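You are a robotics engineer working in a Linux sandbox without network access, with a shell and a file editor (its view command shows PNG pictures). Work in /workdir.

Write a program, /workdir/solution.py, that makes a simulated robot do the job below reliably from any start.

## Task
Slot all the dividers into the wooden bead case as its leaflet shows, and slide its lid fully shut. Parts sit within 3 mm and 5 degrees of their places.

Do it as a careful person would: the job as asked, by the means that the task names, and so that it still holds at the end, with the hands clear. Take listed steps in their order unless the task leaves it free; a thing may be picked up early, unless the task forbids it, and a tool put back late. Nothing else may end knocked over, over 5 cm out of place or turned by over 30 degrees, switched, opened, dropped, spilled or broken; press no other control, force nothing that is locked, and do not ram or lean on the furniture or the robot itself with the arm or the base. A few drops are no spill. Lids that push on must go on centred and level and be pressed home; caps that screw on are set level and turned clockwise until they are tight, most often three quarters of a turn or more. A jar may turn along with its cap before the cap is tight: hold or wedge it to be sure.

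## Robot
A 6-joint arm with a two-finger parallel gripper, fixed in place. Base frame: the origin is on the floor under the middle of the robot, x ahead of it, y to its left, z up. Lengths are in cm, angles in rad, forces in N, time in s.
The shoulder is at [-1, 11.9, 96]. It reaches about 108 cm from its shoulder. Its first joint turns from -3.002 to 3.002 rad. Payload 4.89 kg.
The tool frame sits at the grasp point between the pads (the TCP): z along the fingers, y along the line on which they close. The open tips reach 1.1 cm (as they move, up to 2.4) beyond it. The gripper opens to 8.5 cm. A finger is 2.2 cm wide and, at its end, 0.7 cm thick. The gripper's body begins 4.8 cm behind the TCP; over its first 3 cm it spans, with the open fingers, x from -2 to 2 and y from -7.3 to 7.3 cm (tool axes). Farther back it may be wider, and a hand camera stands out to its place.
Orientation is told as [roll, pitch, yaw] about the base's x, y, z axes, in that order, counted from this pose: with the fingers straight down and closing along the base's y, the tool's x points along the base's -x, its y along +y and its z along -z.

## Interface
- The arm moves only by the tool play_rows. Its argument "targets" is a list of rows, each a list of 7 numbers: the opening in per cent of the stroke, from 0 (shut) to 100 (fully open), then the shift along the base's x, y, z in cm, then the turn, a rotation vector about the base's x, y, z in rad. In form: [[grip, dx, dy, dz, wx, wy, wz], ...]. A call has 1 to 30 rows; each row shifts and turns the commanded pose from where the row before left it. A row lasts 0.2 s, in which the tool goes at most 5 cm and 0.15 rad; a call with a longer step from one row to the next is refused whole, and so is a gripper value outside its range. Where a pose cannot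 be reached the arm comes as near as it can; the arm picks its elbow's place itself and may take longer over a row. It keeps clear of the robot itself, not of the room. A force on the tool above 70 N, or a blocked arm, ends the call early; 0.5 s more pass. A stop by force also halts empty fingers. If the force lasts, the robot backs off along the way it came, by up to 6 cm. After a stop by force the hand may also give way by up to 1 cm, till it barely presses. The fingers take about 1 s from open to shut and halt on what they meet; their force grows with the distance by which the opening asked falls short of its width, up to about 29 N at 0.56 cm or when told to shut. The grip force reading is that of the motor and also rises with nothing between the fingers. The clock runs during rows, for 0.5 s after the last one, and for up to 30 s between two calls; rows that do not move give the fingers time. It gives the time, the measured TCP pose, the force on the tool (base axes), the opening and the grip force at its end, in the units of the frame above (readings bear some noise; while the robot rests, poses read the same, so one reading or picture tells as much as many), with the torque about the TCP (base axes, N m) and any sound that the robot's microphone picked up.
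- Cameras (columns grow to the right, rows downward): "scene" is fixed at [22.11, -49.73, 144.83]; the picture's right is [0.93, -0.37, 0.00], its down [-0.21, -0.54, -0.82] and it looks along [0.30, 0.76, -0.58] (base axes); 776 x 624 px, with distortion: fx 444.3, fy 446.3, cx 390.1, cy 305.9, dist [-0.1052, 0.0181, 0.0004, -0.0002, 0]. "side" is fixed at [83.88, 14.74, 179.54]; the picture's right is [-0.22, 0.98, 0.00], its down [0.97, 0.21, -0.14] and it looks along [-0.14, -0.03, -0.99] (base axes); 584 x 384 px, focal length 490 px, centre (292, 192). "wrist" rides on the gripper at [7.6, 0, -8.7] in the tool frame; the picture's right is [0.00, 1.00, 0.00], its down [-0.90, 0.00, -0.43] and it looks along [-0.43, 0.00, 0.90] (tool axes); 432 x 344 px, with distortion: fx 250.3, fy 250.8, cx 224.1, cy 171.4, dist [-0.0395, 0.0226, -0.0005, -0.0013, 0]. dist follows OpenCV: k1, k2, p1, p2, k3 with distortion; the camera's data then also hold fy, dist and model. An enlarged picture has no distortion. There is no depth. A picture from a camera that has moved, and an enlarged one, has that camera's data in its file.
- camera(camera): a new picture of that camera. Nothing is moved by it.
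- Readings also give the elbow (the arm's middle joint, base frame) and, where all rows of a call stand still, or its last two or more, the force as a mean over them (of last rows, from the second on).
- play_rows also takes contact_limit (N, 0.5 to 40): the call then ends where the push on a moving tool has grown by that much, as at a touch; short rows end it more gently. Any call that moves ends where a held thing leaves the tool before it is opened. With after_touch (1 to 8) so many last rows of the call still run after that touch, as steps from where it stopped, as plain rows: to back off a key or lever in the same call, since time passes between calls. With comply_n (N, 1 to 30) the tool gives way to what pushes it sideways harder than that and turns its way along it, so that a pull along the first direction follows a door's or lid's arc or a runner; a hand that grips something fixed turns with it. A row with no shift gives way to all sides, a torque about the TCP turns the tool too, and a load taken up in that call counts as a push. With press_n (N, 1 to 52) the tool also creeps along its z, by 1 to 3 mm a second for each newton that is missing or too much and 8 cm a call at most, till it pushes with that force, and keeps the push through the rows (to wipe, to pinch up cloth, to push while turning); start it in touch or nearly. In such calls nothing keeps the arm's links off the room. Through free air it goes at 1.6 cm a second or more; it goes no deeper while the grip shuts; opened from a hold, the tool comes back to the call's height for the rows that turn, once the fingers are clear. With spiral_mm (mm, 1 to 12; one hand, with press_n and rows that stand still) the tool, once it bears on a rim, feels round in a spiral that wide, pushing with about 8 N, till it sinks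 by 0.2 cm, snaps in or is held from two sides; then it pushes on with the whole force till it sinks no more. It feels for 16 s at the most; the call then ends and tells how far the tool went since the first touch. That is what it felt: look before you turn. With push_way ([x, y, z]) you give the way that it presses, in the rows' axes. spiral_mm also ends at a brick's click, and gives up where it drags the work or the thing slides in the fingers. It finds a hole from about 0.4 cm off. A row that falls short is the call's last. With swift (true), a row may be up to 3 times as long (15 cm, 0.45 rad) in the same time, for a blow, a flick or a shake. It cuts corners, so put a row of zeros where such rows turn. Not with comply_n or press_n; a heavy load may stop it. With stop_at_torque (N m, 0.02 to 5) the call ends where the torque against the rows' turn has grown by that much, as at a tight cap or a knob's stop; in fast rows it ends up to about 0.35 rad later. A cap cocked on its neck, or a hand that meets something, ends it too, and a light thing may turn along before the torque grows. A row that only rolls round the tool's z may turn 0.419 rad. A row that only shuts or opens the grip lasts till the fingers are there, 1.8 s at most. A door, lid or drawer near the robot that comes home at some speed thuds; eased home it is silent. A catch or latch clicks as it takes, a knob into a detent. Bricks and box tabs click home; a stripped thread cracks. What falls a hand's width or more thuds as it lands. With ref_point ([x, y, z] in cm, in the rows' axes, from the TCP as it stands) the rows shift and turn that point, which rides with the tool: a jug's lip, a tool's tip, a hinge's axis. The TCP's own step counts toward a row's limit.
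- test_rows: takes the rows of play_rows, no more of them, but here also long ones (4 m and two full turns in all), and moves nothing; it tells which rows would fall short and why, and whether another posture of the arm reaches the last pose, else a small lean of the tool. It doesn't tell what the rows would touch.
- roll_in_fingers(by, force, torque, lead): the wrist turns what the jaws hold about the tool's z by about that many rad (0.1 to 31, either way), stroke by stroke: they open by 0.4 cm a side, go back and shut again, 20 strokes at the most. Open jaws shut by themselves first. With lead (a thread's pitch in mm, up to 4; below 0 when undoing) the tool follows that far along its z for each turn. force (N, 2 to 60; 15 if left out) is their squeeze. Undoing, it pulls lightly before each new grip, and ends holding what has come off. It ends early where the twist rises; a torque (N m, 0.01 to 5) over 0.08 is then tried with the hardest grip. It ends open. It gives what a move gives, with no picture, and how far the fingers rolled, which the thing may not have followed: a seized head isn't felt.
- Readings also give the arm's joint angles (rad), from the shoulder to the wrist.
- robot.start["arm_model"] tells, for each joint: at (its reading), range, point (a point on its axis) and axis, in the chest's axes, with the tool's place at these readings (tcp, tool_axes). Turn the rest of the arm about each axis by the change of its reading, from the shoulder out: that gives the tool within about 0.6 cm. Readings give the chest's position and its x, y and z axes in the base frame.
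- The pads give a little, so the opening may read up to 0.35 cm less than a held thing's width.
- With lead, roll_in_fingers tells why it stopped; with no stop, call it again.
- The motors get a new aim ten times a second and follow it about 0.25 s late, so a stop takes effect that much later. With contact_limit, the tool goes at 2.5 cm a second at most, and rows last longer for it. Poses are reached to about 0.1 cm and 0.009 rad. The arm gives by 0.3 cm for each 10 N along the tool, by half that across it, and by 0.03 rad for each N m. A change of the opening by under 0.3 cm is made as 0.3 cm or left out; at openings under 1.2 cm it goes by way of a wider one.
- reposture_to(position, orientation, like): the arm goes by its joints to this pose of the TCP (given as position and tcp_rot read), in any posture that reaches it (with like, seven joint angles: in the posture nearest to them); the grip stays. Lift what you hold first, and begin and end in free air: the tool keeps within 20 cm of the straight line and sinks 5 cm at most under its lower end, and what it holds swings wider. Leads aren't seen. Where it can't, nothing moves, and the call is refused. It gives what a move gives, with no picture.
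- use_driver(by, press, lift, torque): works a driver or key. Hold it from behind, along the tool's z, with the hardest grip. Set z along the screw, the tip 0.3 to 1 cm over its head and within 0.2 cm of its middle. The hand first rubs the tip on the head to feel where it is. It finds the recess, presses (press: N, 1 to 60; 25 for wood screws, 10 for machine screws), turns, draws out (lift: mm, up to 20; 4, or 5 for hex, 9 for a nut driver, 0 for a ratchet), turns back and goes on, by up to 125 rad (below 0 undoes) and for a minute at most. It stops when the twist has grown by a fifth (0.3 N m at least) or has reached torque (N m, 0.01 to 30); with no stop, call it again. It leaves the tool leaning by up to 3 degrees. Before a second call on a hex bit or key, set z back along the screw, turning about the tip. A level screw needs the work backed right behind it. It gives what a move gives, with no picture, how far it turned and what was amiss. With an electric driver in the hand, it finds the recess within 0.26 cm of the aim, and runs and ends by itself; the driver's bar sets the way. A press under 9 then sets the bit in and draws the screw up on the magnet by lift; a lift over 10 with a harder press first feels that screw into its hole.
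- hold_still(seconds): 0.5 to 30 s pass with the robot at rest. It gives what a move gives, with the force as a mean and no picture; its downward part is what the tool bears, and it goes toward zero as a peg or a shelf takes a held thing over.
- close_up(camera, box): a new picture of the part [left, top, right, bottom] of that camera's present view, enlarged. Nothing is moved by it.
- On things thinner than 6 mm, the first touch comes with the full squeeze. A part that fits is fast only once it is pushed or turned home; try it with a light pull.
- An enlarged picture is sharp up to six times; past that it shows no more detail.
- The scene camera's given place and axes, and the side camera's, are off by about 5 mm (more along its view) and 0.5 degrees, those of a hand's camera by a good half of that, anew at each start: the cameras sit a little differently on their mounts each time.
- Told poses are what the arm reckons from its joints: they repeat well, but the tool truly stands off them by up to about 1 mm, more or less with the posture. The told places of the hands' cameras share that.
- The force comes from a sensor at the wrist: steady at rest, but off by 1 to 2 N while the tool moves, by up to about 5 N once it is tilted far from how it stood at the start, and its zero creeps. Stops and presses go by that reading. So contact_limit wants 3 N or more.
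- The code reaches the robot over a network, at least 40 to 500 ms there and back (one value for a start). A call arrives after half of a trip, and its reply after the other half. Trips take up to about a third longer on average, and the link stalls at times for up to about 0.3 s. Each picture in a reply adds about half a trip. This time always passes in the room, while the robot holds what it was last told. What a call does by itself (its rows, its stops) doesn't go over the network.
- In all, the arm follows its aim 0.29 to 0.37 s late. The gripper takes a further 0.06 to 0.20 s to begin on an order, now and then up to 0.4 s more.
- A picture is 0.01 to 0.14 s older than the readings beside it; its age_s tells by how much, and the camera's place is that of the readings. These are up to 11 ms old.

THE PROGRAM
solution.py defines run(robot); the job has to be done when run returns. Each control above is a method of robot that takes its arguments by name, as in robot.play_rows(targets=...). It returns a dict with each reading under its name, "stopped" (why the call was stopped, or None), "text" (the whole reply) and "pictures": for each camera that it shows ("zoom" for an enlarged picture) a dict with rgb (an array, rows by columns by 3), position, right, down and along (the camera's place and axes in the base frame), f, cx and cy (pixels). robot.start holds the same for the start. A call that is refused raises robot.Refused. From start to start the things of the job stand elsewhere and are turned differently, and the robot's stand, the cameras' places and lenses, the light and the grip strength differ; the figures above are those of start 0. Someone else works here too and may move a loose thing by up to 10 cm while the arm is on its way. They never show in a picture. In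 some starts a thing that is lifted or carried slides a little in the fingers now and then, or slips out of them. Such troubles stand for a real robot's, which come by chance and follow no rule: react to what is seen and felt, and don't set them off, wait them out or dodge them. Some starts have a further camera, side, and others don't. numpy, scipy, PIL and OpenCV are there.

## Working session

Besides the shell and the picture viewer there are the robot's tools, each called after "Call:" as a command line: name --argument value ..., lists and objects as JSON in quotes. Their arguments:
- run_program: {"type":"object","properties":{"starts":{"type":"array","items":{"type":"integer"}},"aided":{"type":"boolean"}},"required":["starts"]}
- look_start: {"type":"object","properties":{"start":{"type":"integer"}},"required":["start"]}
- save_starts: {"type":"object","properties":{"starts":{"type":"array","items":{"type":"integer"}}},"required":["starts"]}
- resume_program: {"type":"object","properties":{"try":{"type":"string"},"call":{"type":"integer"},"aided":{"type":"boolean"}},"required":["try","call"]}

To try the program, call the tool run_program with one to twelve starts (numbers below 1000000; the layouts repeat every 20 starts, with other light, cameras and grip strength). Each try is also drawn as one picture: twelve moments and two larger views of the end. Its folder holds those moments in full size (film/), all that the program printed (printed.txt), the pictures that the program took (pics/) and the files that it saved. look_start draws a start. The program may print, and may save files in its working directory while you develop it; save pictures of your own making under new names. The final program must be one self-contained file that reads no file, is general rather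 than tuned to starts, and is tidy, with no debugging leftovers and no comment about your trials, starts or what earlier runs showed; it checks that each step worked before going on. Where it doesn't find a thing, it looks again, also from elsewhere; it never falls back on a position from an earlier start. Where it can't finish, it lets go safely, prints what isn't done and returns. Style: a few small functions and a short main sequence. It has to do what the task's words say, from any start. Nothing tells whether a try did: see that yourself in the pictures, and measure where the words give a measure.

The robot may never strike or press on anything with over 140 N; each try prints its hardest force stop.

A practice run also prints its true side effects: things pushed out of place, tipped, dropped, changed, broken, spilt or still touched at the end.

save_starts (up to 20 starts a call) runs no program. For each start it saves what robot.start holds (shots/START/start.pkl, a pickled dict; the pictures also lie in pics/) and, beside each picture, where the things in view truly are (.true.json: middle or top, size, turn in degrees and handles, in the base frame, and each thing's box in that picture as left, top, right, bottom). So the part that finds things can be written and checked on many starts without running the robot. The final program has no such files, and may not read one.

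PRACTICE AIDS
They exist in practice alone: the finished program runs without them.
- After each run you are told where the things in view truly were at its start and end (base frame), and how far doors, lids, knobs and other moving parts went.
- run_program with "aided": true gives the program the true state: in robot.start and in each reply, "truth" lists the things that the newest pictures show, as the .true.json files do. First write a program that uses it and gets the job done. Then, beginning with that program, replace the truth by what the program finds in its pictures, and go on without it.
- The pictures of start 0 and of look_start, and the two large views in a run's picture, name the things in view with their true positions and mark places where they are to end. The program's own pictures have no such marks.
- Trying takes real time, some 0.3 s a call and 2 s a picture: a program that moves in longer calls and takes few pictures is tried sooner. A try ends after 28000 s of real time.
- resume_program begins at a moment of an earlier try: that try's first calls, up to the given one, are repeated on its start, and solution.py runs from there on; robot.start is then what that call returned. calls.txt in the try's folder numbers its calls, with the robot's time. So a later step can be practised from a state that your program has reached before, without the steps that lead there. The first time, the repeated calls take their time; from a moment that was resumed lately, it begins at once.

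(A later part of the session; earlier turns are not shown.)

```bash
cd /workdir && wc -l dev/vis.py dev/act.py && cat dev/build.sh && cat dev/vis.py
```

```text
  375 dev/vis.py
  936 dev/act.py
 1311 total
#!/bin/bash
cd /workdir; if [ "$1" = clean ]; then cat dev/vis.py dev/act.py > solution.py; else cat dev/vis.py dev/act.py dev/log.py $1 > solution.py; fi; python3 -m py_compile solution.py
"""Slots the dividers into the bead case, the long ones first, and slides the lid shut.

Everything is found with the hand's camera. Sizes are in cm and poses are 4 x 4 matrices. A thing's frame lies in the
middle of its underside, with x along its length; the case has its low wall at -y.
"""
from collections import namedtuple
from contextlib import suppress
from itertools import product

import cv2
import numpy as np
from numpy.linalg import inv, norm
from scipy.ndimage import gaussian_filter1d, label, map_coordinates
from scipy.spatial.transform import Rotation
from scipy.stats import qmc

Shape = namedtuple('Shape', 'name size material tint notches')
Fit = namedtuple('Fit', 'pose mount share counts error')
Pinch = namedtuple('Pinch', 'cost hand opening sink')


class Trouble(Exception):
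    """A step didn't work out."""


# Poses

def frame(x=0., y=0., z=0., yaw=0., pitch=0., roll=0.):
    pose = np.eye(4)
    pose[:3, :3] = Rotation.from_euler('xyz', [roll, pitch, yaw]).as_matrix()
    pose[:3, 3] = x, y, z
    return pose


def carry(pose, points):
    return np.asarray(points, float) @ pose[:3, :3].T + pose[:3, 3]


def raised(pose, height):
    return frame(z=height) @ pose


def distance(pose, other):
    return norm((pose - other)[:3, 3])


def angles(pose):
    return Rotation.from_matrix(pose[:3, :3]).as_euler('xyz')[::-1]


def yaw_of(pose):
    return np.arctan2(pose[1, 0], pose[0, 0])


def wrap(angle, period=2 * np.pi):
    return (angle + period / 2) % period - period / 2


def turned_like(pose, way):
    """The same place, turned by half a turn if that brings its x nearer to this direction."""
    return pose if pose[:3, 0] @ way >= 0 else pose @ frame(yaw=np.pi)


def outward(pose):
    """The level offset of a pose from the arm's first joint."""
    return np.r_[pose[:2, 3] - FIRST_JOINT, 0]


def radius(pose):
    return norm(outward(pose))


def azimuth(pose):
    return np.arctan2(*outward(pose)[1::-1])


# The kit

CASE = Shape('case', (19.8, 13.2, 4.2), 'wood', (1, -1, 0), ())
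LONG = Shape('long divider', (17.9, 0.3, 2.8), 'teal', (-1, 0.5, 0.5), (-5.8, -2.9, 0, 2.9, 5.8))
SHORT = Shape('short divider', (11.9, 0.3, 2.8), 'orange', (1, -0.5, -0.5), (-1.9, 1.9))
HANDLE = Shape('lid', (4.8, 1.3, 1.6), 'wood', (1, -0.5, -0.5), ())
FLOOR, LEDGE = 0.4, 3.35        # tops of the case's floor and of its low wall
RACK_FLOOR, COMBS = 0.6, 1.6    # tops of the rack's floor and of its combs
SHEET = 0.3                     # thickness of the lid
HANDLE_ON_LID = frame(0, -4.0, SHEET)
SHUT = -4.3                     # y of the shut lid's handle in the case
LEAFLET_HEIGHT, LEAFLET_LEAN = 30, 0.2
SLOTS = ([(LONG, frame(0, y, FLOOR)) for y in (1.9, -1.9)] +
         [(SHORT, frame(x, 0, FLOOR, np.pi / 2)) for x in (-5.8, 5.8, -2.9, 2.9, 0)])

# The robot

FIRST_JOINT = 6, 0
REACH = 90.7                    # from the first joint, with the fingers straight down at the table
TIP = 2.38                      # shut fingertips below the TCP
STROKE = 8.52
AJAR = 15                       # opening, in per cent, that passes over a divider
CLEAR = 10.5                    # height of the TCP at which a divider passes over the case
GRIP = {LONG: frame(1.45, 0, -3.0), SHORT: frame(0.4, 0, -3.0), HANDLE: frame(0, 0, -TIP - 0.3)}
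HAND_OUTLINE = [(x, side * y, 7) for x, y in ((-10, 2), (-2, 7), (2, 7), (6, 2)) for side in (1, -1)]
WRIST_OUTLINE = [(-4.2, y, 19) for y in (-18, -12, -6)]    # from the TCP, with x along the arm

LEVEL = 2, 2, 0, 0.1, 0, 0      # slack of a fit for a thing that stands level at a known height
HALF_TURN = np.radians(np.arange(0, 180, 4))


# Pictures and maps

def table_colour(rgb):
    rgb = cv2.blur(rgb.astype(np.float32), (5, 5)).reshape(-1, 3) + 2
    rgb = rgb[(rgb[:, 1] > 50) & (rgb[:, 2] < rgb[:, 1])]
    green = rgb[:, 1] / (rgb[:, 0] + rgb[:, 2] / 2)
    return np.median(rgb[green > np.percentile(green, 82)], axis=0)


def classes(rgb):
    """Masks of the materials, in colours that are scaled so that the table is grey. The clear lid shows as haze."""
    red, blue = (np.log((rgb[..., i] + 2) / (rgb[..., 1] + 2)) for i in (0, 2))
    lit = rgb.max(axis=-1) > 25
    table = lit & (abs(red - 0.02) < 0.11) & (abs(blue) < 0.13)
    return {'table': table,
            'background': table | (lit & (red > 0) & (blue > -0.05)),
            'white': lit & (red > 0.13) & (red < 0.34) & (blue > 0.03),
            'wood': lit & (red > 0.27) & (red < 0.58) & (blue < -0.12) & (blue > -0.62),
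            'haze': np.clip(blue, -0.02, 0.08) * 12 * (abs(red) < 0.13),
            'faint teal': np.clip((-red - 0.1) / 0.3, 0, 1),
            'faint orange': np.clip((red - 0.45) / 0.25, 0, 1) * (blue < -0.25),
            'teal': (red < -0.3) * np.clip(rgb @ LONG.tint / 40, 0, 1),
            'orange': ((red > 0.54) & (blue < -0.3)) * np.clip(rgb @ SHORT.tint / 100, 0, 1)}


class View:
    """A picture of the hand's camera, with the pose of the hand that took it."""

    def __init__(self, picture, hand, white, mount):
        self.rgb = picture['rgb'] * (100 / white)
        self.hand, self.mount = hand, mount
        self.told = np.eye(4)
        self.told[:3] = np.transpose([picture[k] for k in ('right', 'down', 'along', 'position')])
        self.focal = np.array([picture['f'], picture.get('fy', picture['f'])])
        self.centre = np.array([picture['cx'], picture['cy']])
        self.dist = np.zeros(5) if picture.get('dist') is None else picture['dist']

    @property
    def camera(self):
        return self.told @ self.mount

    def pixels(self, points, camera=None):
        local = carry(inv(self.camera if camera is None else camera), points)
        x, y = (local[..., i] / np.maximum(local[..., 2], 0.1) for i in (0, 1))
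        k1, k2, p1, p2, k3 = self.dist
        r = np.minimum(x * x + y * y, 2)
        gain = 1 + r * (k1 + r * (k2 + r * k3))
        bent = (x * gain + 2 * p1 * x * y + p2 * (r + 2 * x * x), y * gain + 2 * p2 * x * y + p1 * (r + 2 * y * y))
        return np.stack(bent, axis=-1) * self.focal + self.centre

    def shows(self, pixels):
        """Which pixels lie in the picture and clear of the nearly shut fingers."""
        x, y = np.moveaxis((pixels - self.centre) / self.focal, -1, 0)
        fingers = (y > 0.05) & (abs(x + 0.03) < np.maximum(0.25, 1.75 * (y - 0.15)))
        return ((pixels >= 1) & (pixels <= np.array(self.rgb.shape[1::-1]) - 2)).all(axis=-1) & ~fingers

    def colours(self, pixels):
        where = [pixels[..., 1] - 0.5, pixels[..., 0] - 0.5]
        return np.stack([map_coordinates(self.rgb[..., i], where, order=1, mode='nearest') for i in range(3)], axis=-1)

    def plan(self, points):
        """The materials at these points of the room; nothing is set where they don't show."""
        pixels = self.pixels(points)
        seen = self.shows(pixels)
        return {name: 1. * mask * seen for name, mask in dict(classes(self.colours(pixels)), seen=True).items()}

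    def evidence(self, shape, known):
        """A picture that is positive where the thing's colour shows and no known thing accounts for it,
        and negative where another colour shows."""
        covered = np.zeros(self.rgb.shape[:2], np.uint8)
        box = np.array(list(product((-0.5, 0.5), (-0.5, 0.5), (0, 1)))) * np.add(shape.size, (0.4, 0.4, 0.1))
        for pose in known:
            corners = self.pixels(carry(pose, box)).clip(-9999, 9999).astype(np.int32)
            cv2.fillConvexPoly(covered, cv2.convexHull(corners), 1)
        shown = self.shows(np.dstack(np.indices(covered.shape)[::-1]))
        colour = np.interp(classes(self.rgb)[shape.material], (0.2, 0.4), (-0.7, 1))
        return np.float32(np.minimum(colour, 1 - covered) * shown)

    def sample(self, image, points):
        return cv2.remap(image, np.float32(self.pixels(points) - 0.5), None, cv2.INTER_LINEAR)


def grid(centre, z, half, cell):
    steps = np.arange(-round(half / cell), round(half / cell) + 1) * cell
    return np.stack(np.broadcast_arrays(centre[0] + steps[:, None], centre[1] + steps, z), axis=-1)


def patch(half_x, half_y):
    """Points that cover a level rectangle."""
    return np.mgrid[-1:1:29j, -1:1:15j, :1].reshape(3, -1).T * (half_x, half_y, 0)


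def block(half_x, half_y, hole=(0, 0), at=(0, 0)):
    """The zone of a rectangle, with or without a hole."""
    def zone(x, y):
        x, y = abs(x - at[0]), abs(y - at[1])
        return (x <= half_x) & (y <= half_y) & ~((x < hole[0]) & (y < hole[1]))
    return zone


def within(points, pose, half_x, half_y):
    local = carry(inv(pose), points)
    return block(half_x, half_y)(local[..., 0], local[..., 1])


def opened(mask, size):
    return cv2.morphologyEx(mask.astype(np.uint8), cv2.MORPH_OPEN, np.ones((size, size))) > 0


def closed(mask, size):
    return cv2.morphologyEx(mask.astype(np.uint8), cv2.MORPH_CLOSE, np.ones((size, size))) > 0


def large_parts(mask, area):
    labels = label(mask)[0]
    return mask & (np.bincount(labels.ravel())[labels] > area)


def search(points, layers, yaws, reach):
    """Best level poses for a pattern, as (score, pose). A layer is a map and the zone it is averaged on."""
    cell = points[1, 0, 0] - points[0, 0, 0]
    around = grid((0, 0), 0, reach, cell)
    best, turn = np.full(points.shape[:2], -np.inf), np.zeros(points.shape[:2])
    for yaw in yaws:
        local = carry(frame(yaw=-yaw), around)
        score = 0
        for image, zone in layers:
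            kernel = np.float32(zone(local[..., 0], local[..., 1]))
            score += cv2.filter2D(np.float32(image), -1, kernel / kernel.sum(), borderType=cv2.BORDER_CONSTANT)
        turn[score > best] = yaw
        best = np.maximum(best, score)
    peaks = np.argwhere(best >= cv2.dilate(best, np.ones((2 * round(2 / cell) + 1,) * 2)))
    peaks = sorted(map(tuple, peaks), key=lambda at: -best[at])[:12]
    return [(best[at], frame(*points[at], turn[at])) for at in peaks]


# Measuring a thing in pictures

def outline(shape, eye):
    """Points on the outline of a box as seen from eye, with directions along and out of it."""
    size = np.array(shape.size)
    ends = np.array([[-0.5, -0.5, 0], [0.5, 0.5, 1]]) * size
    facing = [eye < ends[0], eye > ends[1]]
    found = []
    for (along, a, b), i, j in product(((0, 1, 2), (1, 2, 0), (2, 0, 1)), (0, 1), (0, 1)):
        if facing[i][a] != facing[j][b]:
            count, margin = int(np.clip(size[along] / 0.25, 6, 50)), min(0.3, size[along] / 3)
            edge = np.zeros((3, count, 3))
            edge[0, :, along] = np.linspace(ends[0, along] + margin, ends[1, along] - margin, count)
            edge[0, :, a], edge[0, :, b] = ends[i, a], ends[j, b]
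            edge[1, :, along], edge[2, :, a], edge[2, :, b] = 1, 2 * i - 1, 2 * j - 1
            found.append(edge)
    points, along, out = np.concatenate(found, axis=1)
    if shape is CASE:
        low = points[:, 1] < -5.6
        points[low, 2] = np.minimum(points[low, 2], LEDGE)
    return points, along, out


def find_edges(view, shape, pose, mount, reach):
    """For each point of the outline: the pixel where the thing's colour ends, and whether there is one."""
    camera = view.told @ mount
    points, along, out = outline(shape, carry(inv(pose), camera[:3, 3]))
    at, ahead, beside = (view.pixels(carry(pose, points + 0.05 * d), camera) for d in (0, along, out))
    normal = (ahead - at)[:, ::-1] * (1, -1)
    normal *= (np.sign(np.sum(normal * (beside - at), axis=1)) / (norm(normal, axis=1) + 1e-9))[:, None]
    span = max(3., reach * view.focal[0] / distance(camera, pose))
    steps = np.arange(-span - 3, span + 3.1, 0.5)
    track = at[:, None] + steps[:, None] * normal[:, None]
    rgb = view.colours(track)
    fall = -gaussian_filter1d(rgb @ shape.tint, 1.6, axis=1, order=1) * view.shows(track)
    if shape is CASE:
        fall *= np.roll(classes(rgb)['background'], -6, axis=1)
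    rows, peak = np.arange(len(at)), 6 + np.argmax((fall * (1 - 0.3 * abs(steps) / span))[:, 6:-6], axis=1)
    before, top, after = (fall[rows, peak + k] for k in (-1, 0, 1))
    shift = steps[peak] + 0.25 * np.clip((before - after) / np.minimum(before - 2 * top + after, -1e-6), -1, 1)
    shown = view.shows(at - 3 * normal) & view.shows(at + 3 * normal)
    return points[shown], along[shown], normal[shown], (at + shift[:, None] * normal)[shown], (top > 1.5)[shown]


def fit(views, shape, pose, slack, reaches, mount_slack=(0,) * 6):
    """Lay the thing's outline on its edges in the views, looking for them within each of the reaches in turn.
    slack tells how far x, y, z, yaw, pitch and roll may be off; mount_slack tells the same for the camera."""
    slack = np.r_[slack, mount_slack]
    free = slack > 0

    def unpack(values):
        full = np.zeros(12)
        full[free] = values * slack[free]
        return pose @ frame(*full[:6]), views[0].mount @ frame(*full[6:])

    def misses(values):
        placed, mount = unpack(values)
        return np.concatenate([np.sum((view.pixels(carry(placed, points), view.told @ mount) - edge) * normal, axis=1)
                               + 99 * ~sharp for view, (points, _, normal, edge, sharp) in zip(views, edges)])

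    values = np.zeros(free.sum())
    for reach in reaches:
        edges = [find_edges(view, shape, *unpack(values), reach) for view in views]
        sharp = np.concatenate([e[4] for e in edges])
        miss = misses(values)
        slope = np.stack([(misses(values + 0.01 * step) - miss) / 0.01 for step in np.eye(len(values))], axis=1)
        change = np.zeros(len(values))
        for scale in np.geomspace(30 * reach, 0.3 + 2 * reach, 8):
            weighted = slope.T * sharp / (1 + ((miss + slope @ change) / scale) ** 2)
            change = -np.linalg.solve(weighted @ slope + np.eye(len(values)), weighted @ miss + values)
        values = values + change
    off = abs(misses(values))
    good = off < 1
    counts = np.concatenate([e[1] for e in edges])[good].sum(axis=0)
    return Fit(*unpack(values), good.sum() / max(len(good), 1), counts, np.mean(np.minimum(np.r_[off, 1], 1) ** 2))


def best_of(fits):
    return min(fits, key=lambda found: found.error)


def fit_lengthwise(view, shape, pose):
    """Slide a thing along itself to where its colour ends in the view, and there lay it on its outline."""
    x = np.arange(-2.5, 2.5, 0.05) - shape.size[0] / 2
    eye = carry(inv(pose), view.camera[:3, 3])
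    pixels = view.pixels(carry(pose, np.c_[x, 0 * x, shape.size[2] * (x < eye[0])]))
    shown = pixels[:, 1] >= min(1, pixels[-19, 1])
    colour = np.log(view.colours(pixels[shown]) + 5) @ shape.tint
    end = np.argmax(np.cumsum(0.8 * np.median(colour[-15:]) - colour))
    shift = x[shown][end] + shape.size[0] / 2
    return fit([view], shape, pose @ frame(shift if end else min(shift, 0)), (0.5, 0.1, 0, 0.01, 0, 0), (0.3, 0.15))


def locate(views, shape, known, rough, table):
    """The pose of the middle of a thing that lies anyhow: where it covers the most of its colour in all views."""
    size = np.array(shape.size)
    body = (qmc.Halton(3, scramble=False).random(100) - 0.5) * (size + 0.08)
    images = [view.evidence(shape, known) for view in views]
    random = np.random.default_rng(0)

    def cover(guesses):
        turns = Rotation.from_euler('xyz', guesses[:, :2:-1]).as_matrix()
        points = body @ turns.transpose(0, 2, 1) + guesses[:, None, :3]
        total = np.minimum(guesses[:, 2] - abs(turns[:, 2]) @ size / 2 - table + 0.1, 0) * 0.02
        for view, image in zip(views, images):
            ray = guesses[:, :3] - view.camera[:3, 3]
            area = abs(np.einsum('ni,nij->nj', ray, turns)) @ (size.prod() / size) / norm(ray, axis=1) ** 3
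            total += area * view.sample(image, points).mean(axis=1)
        return total

    results = []
    for height, roll in product((1, 3.5), (0.3, np.pi / 2, -0.3)):
        mean = np.array([*rough[:2, 3], table + height, yaw_of(rough), 0, roll])
        spread = np.diag([1, 1, 1, 0.1, 0.15, 0.35]) ** 2
        for _ in range(16):
            guesses = random.multivariate_normal(mean, spread, 300)
            best = guesses[np.argsort(-cover(guesses))[:30]]
            spread = 0.3 * spread + 0.7 * (best - mean).T @ (best - mean) / len(best)
            mean = best.mean(axis=0)
        results.append(mean)
    best = results[np.argmax(cover(np.array(results)))]
    return frame(*best[:5], wrap(best[5], np.pi))


def notch_contrast(views, shape, pose, heights):
    """How far the divider's colour fades at its notches, at these heights over the pose."""
    shifts = np.arange(-0.4, 0.41, 0.05)
    shift, notch, height, side = np.meshgrid(shifts, shape.notches, heights, (-0.5, 0, 0.5), indexing='ij')
    points = carry(pose, np.stack([shift + notch + side, 0 * shift, height], axis=-1))
    strength = np.maximum([view.colours(view.pixels(points)) @ shape.tint for view in views], 5)
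    fade = 1 - strength[..., 1] / strength[..., ::2].min(axis=-1)
    return np.clip(fade, 0, 1).mean(axis=(0, 2, 3)).max()
```

```bash
cd /workdir && cat dev/act.py
```

```text
# The arm and its surroundings

class Arm:
    """The robot. A pose of the hand has z up and x away from the camera when the fingers point down."""

    def __init__(self, robot):
        self.robot, self.reading = robot, robot.start
        self.aim, self.opening = self.hand, AJAR
        self.mount, self.white = np.eye(4), None    # corrections of the camera's pose and of its colours

    @property
    def hand(self):
        return frame(*self.reading['position'], *self.reading['tcp_rot'][::-1])

    @property
    def gap(self):
        return self.reading['finger_gap']

    @property
    def holds(self):
        return self.opening == 0 and self.gap > 0.15

    def rows(self, goal, step):
        """Rows from the aim to the goal. The hand turns the way that keeps its wrist untwisted."""
        start, end = (np.r_[pose[:3, 3], angles(pose)] for pose in (self.aim, goal))
        for at in start, end:
            untwisted = np.arctan2(at[1] - 12, at[0] - FIRST_JOINT[0])
            at[3] = untwisted + wrap(at[3] - untwisted)
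        count = int(max(norm((end - start)[:3]) / step, norm((end - start)[3:]) / min(0.13, step / 10))) + 1
        poses = [frame(*at) for at in np.linspace(start, end, count + 1)]
        self.aim = goal
        return [np.r_[self.opening, (b - a)[:3, 3], Rotation.from_matrix(b[:3, :3] @ a[:3, :3].T).as_rotvec()].tolist()
                for a, b in zip(poses, poses[1:])]

    def move(self, *goals, step=3.5, **options):
        """Go through the goals in straight lines; tells whether nothing stopped the arm."""
        rows = [row for goal in goals for row in self.rows(goal, step)]
        rows = [row for row in rows if np.any(np.abs(row[1:]) > 1e-6)] or rows[:1]
        for first in range(0, len(rows), 30):
            self.reading = self.robot.play_rows(targets=rows[first:first + 30], **options)
            if self.reading['stopped'] or 'out of reach' in self.reading['text']:
                self.aim = self.hand
                return False
        return True

    def go(self, *goals, **options):
        if not self.move(*goals, **options):
            raise Trouble(self.reading['stopped'] or 'out of reach')

    def settle(self, goal, **options):
        """Go to the goal and take out what the arm misses it by."""
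        self.go(goal, **options)
        for _ in range(4):
            shift = goal[:3, 3] - self.hand[:3, 3]
            turn = wrap(angles(goal) - angles(self.hand))
            shift[:2] *= np.hypot(*shift[:2]) > 0.06
            shift[2] *= abs(shift[2]) > 0.07
            turn *= abs(turn) > 0.0055
            if not (shift.any() or turn.any()):
                return
            self.go(frame(*(self.aim[:3, 3] + 0.6 * shift), *(angles(self.aim) + 0.6 * turn)))

    def fingers(self, opening):
        self.opening = opening
        self.reading = self.robot.play_rows(targets=[[opening, 0, 0, 0, 0, 0, 0]])
        return self.gap

    def picture(self):
        return self.robot.camera(camera='wrist')['pictures']['wrist']

    def look(self):
        return View(self.picture(), self.hand, self.white, self.mount)


class Bench:
    """What is known of the table and of the things on it."""

    def __init__(self, arm):
        self.arm = arm
        self.z, self.views = None, []               # the table's height, and the last views of all of it
        self.front = self.wall = None               # maps of the space before the table, and of the leaflet
        self.leaflet = np.empty((0, 3))             # points of the leaflet at the table's height
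        self.edge, self.back = -np.inf, np.inf      # x of the table's front and of the leaflet's foot
        self.case = self.handle = self.front_divider = None
        self.room = np.eye(4)                       # pose of the case at which there is room for the lid
        self.rack = np.eye(4)
        self.drawn = np.zeros(3)                    # how far the rack has been drawn from its place
        self.standing = {LONG: [], SHORT: []}       # poses of the dividers in the rack
        self.seated = []                            # filled slots
        self.loose = False                          # the divider that is being fitted has left the rack
        self.held = None                            # its pose in the hand, while it is held as it should be
        self.misses, self.dice = 0, np.random.default_rng(0)

    def dividers(self):
        standing = [(shape, pose) for shape, poses in self.standing.items() for pose in poses]
        return standing + [(shape, self.case @ slot) for shape, slot in self.seated]

    def heights(self, points):
        """The level of the table, the case, the rack or a known divider at these points."""
        case = np.where(within(points, self.case, 8.8, 5.8), FLOOR, CASE.size[2]) * within(points, self.case, 9.9, 6.6)
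        rack = np.where(within(points, self.rack, 3.2, 11), RACK_FLOOR, COMBS) * within(points, self.rack, 5.6, 10.8)
        dividers = [(pose[2, 3] + shape.size[2] - self.z) * within(points, pose, shape.size[0] / 2, 0.2)
                    for shape, pose in self.dividers()]
        return self.z + np.max([case, rack, *dividers], axis=0)

    def above(self, at, height, yaw=0.):
        return frame(at[0], at[1], self.z + height, yaw)

    def facing(self, pose):
        """The same place, with the hand's camera on the side away from the leaflet."""
        nearest = min(self.leaflet - pose[:3, 3], key=norm, default=outward(pose)) * (1, 1, 0)
        return turned_like(pose, nearest / (norm(nearest) + 0.1) + 0.5 * outward(pose) / radius(pose))

    def intrusion(self, hand):
        """How far the hand or the wrist would reach into the leaflet."""
        along_arm = frame(*hand[:3, 3], azimuth(hand) - np.arcsin(13.4 / radius(hand)))
        offsets = np.vstack([carry(hand, HAND_OUTLINE), carry(along_arm, WRIST_OUTLINE)])[:, None] - self.leaflet
        x, y, z = np.moveaxis(offsets, -1, 0)
        return (x - LEAFLET_LEAN * z)[(abs(y) < 1) & (z < LEAFLET_HEIGHT)].max(initial=-np.inf)

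    def travel(self, goal):
        """Go up, across in front of the leaflet and down to the goal.
        The hand doesn't turn among the tall things to the right of the case."""
        here = self.arm.aim
        top = max(min(here[2, 3], goal[2, 3]), self.z + CLEAR)
        path = [frame(*pose[:2, 3], max(top, pose[2, 3]), yaw_of(pose)) for pose in (here, goal)]
        turns = abs(wrap(yaw_of(here) - yaw_of(goal))) > 0.4
        if turns or abs(here[1, 3] - goal[1, 3]) > 12:
            low = turns and top < self.z + 20
            pivot = here[0, 3], max(here[1, 3], self.case[1, 3]) if low else here[1, 3]
            route = (here[:2, 3], here), (pivot, here), (pivot, goal), (goal[:2, 3], goal)
            lane = self.edge + 15, self.back - 15
            path[1:1] = [frame(np.clip(x, *lane), y, top, yaw_of(pose)) for (x, y), pose in route]
        self.arm.go(*path, goal)

    def look_from(self, pose):
        """A view from this pose, or from as near to it as the arm's reach and the leaflet allow."""
        pose = frame(*outward(pose) * min(0, (REACH - 6) / radius(pose) - 1)) @ pose
        self.travel(frame(-max(0, self.intrusion(pose) + 2)) @ pose)
        return self.arm.look()

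    def look_around(self, pose):
        """Views of a thing from both of its sides and from above."""
        over = self.above(pose[:2, 3], 21, yaw_of(pose))
        return [self.look_from(over @ frame(2, side)) for side in (-10, 10, 0)]

    def survey(self):
        """Look over the table from three places, and map it."""
        arm, shots = self.arm, []
        arm.go(raised(arm.aim, max(0, 100 - arm.aim[2, 3])))
        for y in sorted((-20, 5, 30), reverse=bool(arm.aim[1, 3] > 5)):
            arm.go(frame(48, y, 113, pitch=-0.3))
            shots.append((arm.picture(), arm.hand))
        if arm.white is None:
            arm.white = table_colour(np.vstack([picture['rgb'] for picture, _ in shots]))
        self.views = [View(*shot, arm.white, arm.mount) for shot in shots]
        if self.z is None:
            self.z = min(np.arange(60, 90, 0.5), key=self.mismatch) - 1.5
        points, plan = self.chart(0)
        inside = np.cumsum(opened(plan['table'] > 0.5, 5), axis=0) > 0
        self.front = ~inside
        self.wall = inside & closed(large_parts(opened(inside & (plan['white'] > 0.5), 3), 100), 25)
        self.leaflet = points[self.wall]
        self.edge, self.back = (points[mask][:, 0].min(initial=np.inf) for mask in (inside, self.wall))

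    def mismatch(self, z):
        """How much the survey's views disagree on where the table shows, if it is that high."""
        plans = [view.plan(grid((75, 0), z, 50, 1)) for view in self.views]
        pairs = list(zip(plans, plans[1:] + plans[:1]))
        shown = np.array([(a['table'] + b['table']) * a['seen'] * b['seen'] for a, b in pairs])
        return np.sum(shown == 1) / (1 + np.sum(shown > 0))

    def chart(self, height):
        """Points at that height over the table, and the materials that the survey shows there."""
        points = grid((75, 0), self.z + height, 55, 0.5)
        plans = [view.plan(points) for view in self.views]
        count = np.maximum(sum(plan['seen'] for plan in plans), 1)
        return points, {name: sum(plan[name] for plan in plans) / count for name in plans[0]}


# The case

def is_case(found):
    return found.share > 0.55 and min(found.counts[:2]) >= 8 and found.counts.sum() >= 40


def case_candidates(points, plan, least_score):
    filling = np.maximum(plan['wood'], np.maximum(plan['teal'], plan['orange']))
    layers = [(plan['wood'] - plan['table'], block(9.6, 6.3, (7.6, 4.3))),
              (filling - plan['table'], block(8, 5)),
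              (plan['table'], block(13, 9.7, (11.4, 8.1)))]
    return [raised(pose, -2) for score, pose in search(points, layers, HALF_TURN, 17)[:4] if score > least_score]


def first_sight_of_case(bench):
    """A rough pose of the case, while the table's height isn't known yet."""
    bench.z = None
    bench.survey()
    for pose in case_candidates(*bench.chart(2), 1.5):
        view = bench.look_from(bench.above(pose[:2, 3], 25))
        found = fit([view], CASE, pose, (2, 2, 2, 0.1, 0, 0), (3, 2, 1, 0.4))
        if found.share > 0.4:
            return found.pose
    raise Trouble('the case is not in sight')


def calibrate(bench):
    """Find the case, feel the height of its floor, and learn from it how the camera sits on the hand."""
    arm, rough = bench.arm, first_sight_of_case(bench)
    x, y, z = rough[:3, 3]
    arm.opening = 0
    arm.go(frame(x, y, z + 8))
    if arm.move(frame(x, y, z + 1.5), step=0.15, contact_limit=3):
        raise Trouble("the case's floor wasn't felt")
    bench.z = arm.hand[2, 3] - TIP - FLOOR
    arm.opening = AJAR
    arm.go(bench.above((x, y), 8))
    views = []
    for height, yaw, ahead in ((12, 0, -2), (17, 1.2, 1), (25, 0, 0), (17, -1.2, 1)):
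        arm.go(bench.above((x, y), height, yaw) @ frame(ahead))
        views.append(arm.look())
    starts = [bench.above((x, y), 0, yaw_of(rough) + flip) for flip in (0, np.pi)]
    mount_slack = 0.4, 0.4, 0.4, 0.008, 0.008, 0.008
    found = best_of(fit(views, CASE, start, LEVEL, (1.5, 1, 0.6, 0.3, 0.2), mount_slack) for start in starts)
    if not is_case(found) or abs(bench.z - z) > 1.5:
        raise Trouble('the views of the case disagree')
    bench.case, arm.mount = found.pose, found.mount


def track_case(bench, view, close=False):
    """Renew the case's pose from a view; tells whether it was near where it had been.
    A close view need not show much of the outline, if that agrees with the pose."""
    found = fit([view], CASE, bench.case, LEVEL, (1, 0.5, 0.2))
    agrees = close and found.share > 0.4 and found.counts.sum() >= 20 and distance(found.pose, bench.case) < 0.3
    if agrees or is_case(found):
        bench.case = found.pose
        return True
    return False


def find_case(bench):
    """Look for the case about where it was, from higher up each time."""
    for height, ahead in ((22, 0), (30, -4), (34, -10)):
        view = bench.look_from(bench.above(bench.case[:2, 3] + (ahead, 0), height))
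        points = grid(bench.case[:2, 3], bench.z + 2, 30, 0.5)
        others = [turned_like(pose, bench.case[:3, 0]) for pose in case_candidates(points, view.plan(points), 0)]
        found = best_of([fit([view], CASE, bench.case, LEVEL, (1, 0.5, 0.2)),
                         *(fit([view], CASE, pose, LEVEL, (2, 1, 0.5, 0.2)) for pose in others)])
        if is_case(found) and found.share > 0.68:
            bench.case = found.pose
            return
    raise Trouble('the case is not in sight')


# Holding things

def ajar(shape):
    return (shape.size[1] + 1) / STROKE * 100


def grasp(arm, shape, pose):
    """Come down on a thing and shut the fingers; gives its pose in the hand."""
    goal = pose @ inv(GRIP[shape])
    arm.move(goal, step=0.5, contact_limit=4)
    if arm.hand[2, 3] > goal[2, 3] + 0.7 or abs(arm.fingers(0) - shape.size[1]) > 0.45 * shape.size[1]:
        arm.fingers(ajar(shape))
        raise Trouble(f'the fingers missed the {shape.name}')
    return frame(*(inv(arm.hand) @ pose)[:3, 3] * (1, 0, 1))


def in_hand(arm, view, shape, held):
    """The held thing's pose in the hand, as the view shows it."""
    if not arm.holds:
        raise Trouble(f'the {shape.name} has slipped out of the fingers')
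    return inv(view.hand) @ fit_lengthwise(view, shape, view.hand @ held).pose


def true_up(arm, shape, rest, held, askew=False):
    """Press the held thing level on the case's rim, and so feel how deep it hangs in the fingers.
    If it has slid or was taken askew, take it anew there. Gives its pose in the hand."""
    for _ in range(3):
        arm.go(raised(rest @ inv(held), 2.6))
        if arm.move(raised(arm.aim, -4.6), step=0.4, contact_limit=12):
            raise Trouble(f'the {shape.name} has slipped out of the fingers')
        pose = arm.hand @ held
        felt = inv(arm.hand) @ frame(*pose[:2, 3], rest[2, 3], yaw_of(pose), 0, angles(pose)[2])
        seen = in_hand(arm, arm.look(), shape, felt)
        if not askew and distance(seen, held) < 0.35 and distance(seen, GRIP[shape]) < 0.6:
            arm.go(raised(arm.aim, 1), step=1)
            return seen
        pose = arm.hand @ seen
        arm.fingers(ajar(shape))
        held, askew = grasp(arm, shape, frame(*pose[:3, 3], yaw_of(pose))), False
    raise Trouble(f'the {shape.name} keeps sliding in the fingers')


def shove(bench, start, way):
    """Bring the shut fingertips down to the start, beside a thing, and push it along."""
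    arm = bench.arm
    arm.opening = 0
    bench.travel(bench.above(start[:2, 3], TIP + 6, yaw_of(start)))
    if arm.move(raised(start, TIP), step=0.3, contact_limit=3):
        arm.move(frame(*way) @ arm.aim, step=0.4, contact_limit=8)
        arm.go(frame(*-0.5 * way / norm(way)) @ arm.aim)


def free_spot(bench, shape, near, least_radius=0):
    """A place for a divider on the freest part of the table about near."""
< truncated lines 311-587 >
...st(views, shape, pose, heights) for heights in ((0.5, 1), (-0.5, -1)))
        notched_side = np.copysign(1, held[1, 2] * (upper - lower))
        stand_up(bench, shape, notched_side if shape is LONG else -notched_side)
        held = frame(held[0, 3], 0, -0.5)
    if arm.holds and arm.gap < 0.45 and abs(held[0, 3]) < 1.6:
        return frame(held[0, 3], 0, held[2, 3] - shape.size[2] / 2)
    if arm.holds:
        set_down(bench, free_spot(bench, shape, bench.case) @ frame(-held[0, 3]))
    raise Trouble(f"the {shape.name} isn't held upright")


# Fitting a divider

def check_notches(arm, shape, held):
    """The long dividers go in with their notches up, the short ones with their notches down."""
    view = arm.look()
    near = shape._replace(notches=[x for x in shape.notches if -7 < x + held[0, 3] < -1])
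    contrast = notch_contrast([view], near, view.hand @ in_hand(arm, view, shape, held), [shape.size[2] - 0.1])
    if (contrast > 0.07) != (shape is LONG):
        raise Trouble(f'the {shape.name} is upside down')


def bring_to_case(bench, shape, slot):
    """Carry the held divider to the case, and true it up across one of the corners there."""
    arm = bench.arm
    if bench.held is None or not arm.holds:
        raise Trouble(f"the {shape.name} isn't held as it should be")
    over_slot = raised(slot @ inv(GRIP[shape]), 7)
    bench.travel(bench.case @ over_slot)
    if not track_case(bench, arm.look()):
        find_case(bench)
        bench.travel(bench.case @ over_slot)
    corners = [bench.case @ frame(side * 9.45, 6.3, CASE.size[2], -side * np.pi / 4) for side in (1, -1)]
    rests = [bench.facing(corner @ frame(y=-0.39 * shape.size[0])) for corner in corners]
    rest = max(rests, key=lambda pose: pose[:3, 0] @ (bench.case @ slot)[:3, 0])
    held, bench.held = bench.held, None
    held = true_up(arm, shape, rest, held)
    check_notches(arm, shape, held)
    bench.held = held


def line_up(bench, shape, held, place):
    """Bring the held divider to a pose in the case's frame, by what the camera shows of both."""
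    arm = bench.arm
    for _ in range(4):
        view = arm.look()
        held = in_hand(arm, view, shape, held)
        if not track_case(bench, view, close=True):
            raise Trouble('the case has moved')
        goal = bench.case @ place @ inv(held)
        if distance(goal, view.hand) < 0.5:
            arm.settle(goal, step=1)
            return held
        arm.go(goal, step=1, contact_limit=6)
    raise Trouble(f"the {shape.name} doesn't come to rest over its place")


def slot_in(bench, shape, slot):
    """Lower the held divider into its slots and let go. A long one goes down between the walls askew,
    where it has play, and is straightened on top of its slots."""
    slot = inv(bench.case) @ bench.facing(bench.case @ slot)
    bring_to_case(bench, shape, slot)
    arm, held = bench.arm, bench.held
    side = np.sign((inv(bench.case @ slot) @ arm.aim)[1, 0])

    def at(height, skew=0.):
        return raised(slot, height - FLOOR) @ frame(yaw=side * skew)

    def hand_at(*where):
        return bench.case @ at(*where) @ inv(held)

    skew = 0.25 * (shape is LONG)
    arm.go(hand_at(5.2, skew))
    held = line_up(bench, shape, held, at(4.8, skew))
    if shape is LONG:
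        arm.go(hand_at(3.7, skew), hand_at(3.7, 0.14), step=0.25, contact_limit=4)
        arm.move(raised(arm.aim, -0.9), step=0.1, contact_limit=3.5)
        height = (inv(bench.case) @ arm.hand @ held)[2, 3]
        arm.go(hand_at(height), step=0.25)
        held = line_up(bench, shape, held, at(height))
    arm.move(raised(arm.aim, (hand_at(-0.2) - arm.hand)[2, 3]), step=0.2, contact_limit=6)
    short = (arm.hand - hand_at(FLOOR))[2, 3]
    if short > 0.6:
        raise Trouble(f'the {shape.name} stopped {short:.1f} cm above the floor')
    arm.fingers(AJAR)
    arm.go(raised(arm.aim, 3.5), step=1)


def press_home(bench, shape, slot):
    """Press on the slot's divider with a fingertip; tells how far its top stands above its place."""
    arm = bench.arm
    top = bench.facing(bench.case @ slot) @ frame(0.7 * (shape is LONG), 0.2, shape.size[2] + TIP)
    arm.opening = 0
    arm.go(frame(*top[:2, 3], arm.aim[2, 3], yaw_of(top)))
    arm.fingers(0)
    arm.move(raised(top, -0.5), step=0.2, contact_limit=6)
    proud = arm.hand[2, 3] - top[2, 3]
    arm.go(raised(arm.aim, 1))
    arm.opening = AJAR
    return proud


def fill_slot(bench, shape, slot):
    let_go(bench)
    bench.held = pick_up(bench, shape) if bench.loose else take_divider(bench, shape)
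    persist(bench, 3, slot_in, shape, slot)
    if abs(press_home(bench, shape, slot)) > 0.25:
        raise Trouble(f"the {shape.name} isn't seated")
    bench.seated.append((shape, slot))
    bench.loose = False


# The lid

def sight_handle(bench, rough):
    """The pose of the lid's handle, if it is near this place. A lid on the table lies on its hazy side."""
    view = bench.look_from(bench.above(rough[:2, 3], 24))
    points = grid(rough[:2, 3], bench.z + 1.5, 24, 0.3)
    plan = view.plan(points)
    near = norm(points[..., :2] - rough[:2, 3], axis=-1) < 14
    layers = [(plan['wood'] * near, block(2.3, 0.6)), (-2 * plan['wood'], block(4.2, 2.4, (3.4, 1.6)))]
    score, pose = search(points, layers, HALF_TURN, 5)[0]
    if score < 0.5:
        return None

    def haze(pose):
        return plan['haze'][within(points, pose @ frame(y=6), 8.8, 3.5)].mean() + 0.04 * pose[:3, 0] @ rough[:3, 0]

    views = bench.look_around(bench.facing(pose))
    middle = turned_like(locate(views, HANDLE, [], pose, bench.z), rough[:3, 0])
    pose = frame(*middle[:3, 3], *angles(middle)[:2]) @ frame(z=-0.6 * HANDLE.size[2])
    found = fit(views, HANDLE, pose, (0.5, 0.5, 0.5, 0.1, 0.1, 0.2), (0.5, 0.3, 0.2, 0.15))
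    if found.pose[2, 3] < bench.z + 0.6:
        flat = bench.above(found.pose[:2, 3], SHEET, yaw_of(found.pose))
        found = fit(views, HANDLE, max((flat, flat @ frame(yaw=np.pi)), key=haze), LEVEL, (0.3, 0.15))
    is_wall = within(found.pose[:3, 3], bench.case, 10.2, 6.9) and found.pose[2, 3] < bench.z + 3.1
    return found.pose if found.share > 0.6 and not is_wall else None


def lid_candidates(bench):
    """Places where the lid's handle may be: where it was last, where the table shows a hazy sheet with a wooden bar,
    and on the case."""
    if bench.handle is not None:
        yield bench.handle
    bench.survey()
    points, plan = bench.chart(1)
    sheet = -HANDLE_ON_LID[:2, 3]
    layers = [(plan['wood'], block(2.3, 0.6)), (plan['table'], block(5, 3.6, (3.6, 2.2))),
              (plan['haze'], block(8.8, 5.7, at=sheet)), (-plan['haze'], block(12, 8.9, (10, 6.9), sheet))]
    yield from (pose for score, pose in search(points, layers, np.radians(np.arange(0, 360, 5)), 18)[:3] if score > 1.3)
    yield bench.case if bench.handle is None else bench.above(bench.case[:2, 3], 0, yaw_of(bench.handle))


def find_handle(bench):
    for rough in lid_candidates(bench):
        handle = sight_handle(bench, rough)
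        if handle is not None:
            bench.handle = handle
            return handle
    raise Trouble('the lid is not in sight')


def drag_case(bench, goal):
    """Slide the case over the table by its middle divider."""
    arm = bench.arm
    find_case(bench)
    middle = bench.facing(bench.case @ SLOTS[-1][1])
    arm.opening = AJAR
    bench.travel(raised(middle @ inv(GRIP[SHORT]), 3))
    grasp(arm, SHORT, middle)
    held = inv(arm.aim) @ bench.case
    arm.move(goal @ inv(held), step=0.5, contact_limit=12)
    bench.case = bench.above((arm.aim @ held)[:2, 3], 0, yaw_of(arm.aim @ held))
    arm.fingers(AJAR)
    arm.go(raised(arm.aim, 3.5), step=1)
    if abs(press_home(bench, *SLOTS[-1])) > 0.25:
        raise Trouble("the middle divider isn't seated")


def make_room(bench):
    """If the lid couldn't be held in front of the case, move the case as little as is needed."""
    lid = bench.handle @ inv(HANDLE_ON_LID)
    bench.survey()
    points, plan = bench.chart(0)
    taken = (plan['table'] <= 0.1) & ~within(points, bench.case, 14, 11)
    flat = bench.front | within(points, bench.rack, 12, 15) | within(points, lid, 12, 9)
    in_way_of_lid = points[bench.wall | opened(taken & ~flat, 5)]
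    in_way_of_case = points[bench.wall | opened(taken, 3) | within(points, lid, 9.4, 6.3)]

    def moved(move):
        return frame(*(bench.case[:3, 3] + (*move[:2], 0)), yaw_of(bench.case) + move[2])

    def lid_fits(move, margin):
        is_free = not within(in_way_of_lid, moved(move) @ frame(y=-12.7), 9.4 + margin, 6.3 + margin).any()
        return is_free and radius(moved(move) @ frame(y=-16.5)) <= REACH - 2

    def case_passes(move):
        way = (1, 1.5), (0.25, 0.5), (0.5, 0.5), (0.75, 0.5)
        return not any(within(in_way_of_case, moved(move * part), 9.9 + gap, 6.6 + gap).any() for part, gap in way)

    moves = np.mgrid[-16:8.1:2, -12:12.1:2, -2:2.1:0.25].reshape(3, -1).T
    for margin, move in product((2.6, 1.2), sorted(moves, key=lambda move: norm(move * (1, 1, 10)))):
        if lid_fits(move, margin) and (not move.any() or case_passes(move)):
            bench.room = moved(move)
            if move.any():
                drag_case(bench, bench.room)
            return
    raise Trouble('there is no room for the lid in front of the case')


def take_handle(bench, handle):
    """Grasp the lid's handle; gives its pose in the hand."""
    bench.arm.opening = 34
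    bench.travel(handle @ inv(GRIP[HANDLE]) @ frame(z=2.5))
    return grasp(bench.arm, HANDLE, handle)


def start_in_grooves(bench, held, flip):
    """Carry the held lid to the case's low wall, and slide it in with its leading edge dipped onto that wall."""
    arm = bench.arm

    def handle_at(depth, height, dip=0., skew=0.):
        """The handle's pose with the lid's leading edge that far past the case's front and over the low wall."""
        edge = bench.case @ frame(0, depth - 6.6, LEDGE + height, roll=-dip)
        return edge @ frame(y=-6.3, yaw=skew) @ HANDLE_ON_LID @ flip

    arm.go(raised(arm.aim, 2), step=0.5)
    bench.travel(handle_at(10.5, 11) @ inv(held))
    found = fit([arm.look()], CASE, bench.case, LEVEL, (0.5, 0.2))
    if min(found.counts[:2]) < 8 or distance(found.pose, bench.case) > 0.4:
        raise Trouble('the case has moved')
    askew = bench.handle[2, 3] > bench.z + 0.6
    for left in reversed(range(3)):
        held = true_up(arm, HANDLE, handle_at(11.5, CASE.size[2] - LEDGE, skew=0.25), held, askew)
        arm.go(raised(arm.aim, 1), handle_at(0.5, 2.8, 0.03) @ inv(held))
        arm.settle(handle_at(0.5, 0.5, 0.03) @ inv(held), step=1, contact_limit=5)
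        has_slid = distance(in_hand(arm, arm.look(), HANDLE, held), held) > 0.08
        if not (has_slid and left):
            break
        arm.go(raised(arm.aim, 3))
    way = (0.5, -0.08, 0.03), (2, -0.05, 0.03), (3, 0.03), (6, 0.03)
    if not arm.move(*(handle_at(*at) @ inv(held) for at in way), step=0.2, contact_limit=8):
        if arm.holds:
            arm.move(handle_at(-1, 0.1) @ inv(held), step=0.5, contact_limit=8)
        raise Trouble("the lid doesn't go into its grooves")


def enter_lid(bench):
    """Take the lid the way round that twists the wrist least, and leave it half in its grooves; else put it back."""
    arm = bench.arm

    def twist(flip):
        poses = [pose @ flip for pose in (bench.handle, bench.case, bench.case @ frame(y=-16))]
        return max(abs(wrap(yaw_of(pose) - azimuth(pose))) for pose in poses)

    flip = min((np.eye(4), frame(yaw=np.pi)), key=twist)
    held = take_handle(bench, bench.handle @ flip)
    home = arm.aim
    try:
        start_in_grooves(bench, held, flip)
        arm.fingers(ajar(HANDLE))
        arm.go(raised(arm.aim, 4), step=1)
    except Trouble:
        if arm.holds:
            set_down(bench, home)
        raise
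    finally:
        bench.handle = bench.above(arm.hand[:2, 3], 0, yaw_of(arm.hand)) @ flip


def push_lid(bench):
    """Push the lid by its handle with one finger, a little farther than it can go: the case then slides along.
    A lid that sits askew in its grooves is straightened first."""
    arm = bench.arm
    handle = bench.facing(bench.above(bench.handle[:2, 3], LEDGE + SHEET + 0.1, yaw_of(bench.handle)))
    local = inv(bench.case) @ handle
    y, z = local[1:3, 3]

    def hand_at(y):
        return turned_like(bench.case @ frame(0, y, z), handle[:3, 0]) @ inv(GRIP[HANDLE])

    if abs(local[1, 0]) > 0.03:
        take_handle(bench, handle)
        arm.move(hand_at(y - 0.5), hand_at(max(y, SHUT - 6)), step=0.2, contact_limit=8)
        arm.fingers(ajar(HANDLE))
    else:
        arm.opening = ajar(HANDLE)
        bench.travel(raised(hand_at(y), 2))
        arm.go(hand_at(y), step=0.5, contact_limit=4)
    arm.move(hand_at(SHUT + 0.9), step=0.4, contact_limit=8)
    arm.go(frame(*-0.5 * bench.case[:3, 1]) @ arm.aim)
    bench.handle = bench.above(arm.aim[:2, 3], 0, yaw_of(bench.case))
    arm.go(raised(arm.aim, 4), step=1)


def shut_lid(bench):
    """Look where the lid is and take it a step on, until it is seen to be shut."""
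    for _ in range(6):
        let_go(bench)
        find_case(bench)
        local = inv(bench.case) @ find_handle(bench)
        x, y, z = local[:3, 3]
        is_square = min(abs(local[0, 0]), local[2, 2]) > 0.985
        in_grooves = is_square and abs(x) < 1.5 and -17 < y < SHUT + 0.5 and 2.9 < z < 4
        if in_grooves and y > SHUT - 0.2:
            return
        if in_grooves:
            push_lid(bench)
        elif z < 0.6 and distance(bench.case @ frame(y=-16), bench.room @ frame(y=-16)) > 2:
            make_room(bench)
        else:
            enter_lid(bench)
    raise Trouble("the lid isn't shut")


# The job

def back_off(bench):
    """Rise clear of the things on the table, with the fingers pointing down."""
    arm = bench.arm
    arm.aim = arm.hand
    height = arm.aim[2, 3] if bench.z is None else max(arm.aim[2, 3], bench.z + CLEAR)
    arm.move(frame(*arm.aim[:2, 3], height, yaw_of(arm.aim)), step=1)


def persist(bench, tries, step, *arguments):
    """Try a step until it has worked."""
    for left in reversed(range(tries)):
        try:
            return step(bench, *arguments)
        except (Trouble, bench.arm.robot.Refused):
            back_off(bench)
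            if not left:
                raise


def run(robot):
    bench = Bench(Arm(robot))
    try:
        persist(bench, 5, calibrate)
        for shape, slot in SLOTS:
            persist(bench, 24, fill_slot, shape, slot)
        persist(bench, 3, return_rack)
        persist(bench, 10, shut_lid)
    except (Trouble, robot.Refused) as trouble:
        missing = len(SLOTS) - len(bench.seated)
        print(f"Not done: {missing} of {len(SLOTS)} dividers aren't in, and the lid isn't shut ({trouble}).")
        with suppress(Trouble, robot.Refused):
            let_go(bench)
            back_off(bench)
```

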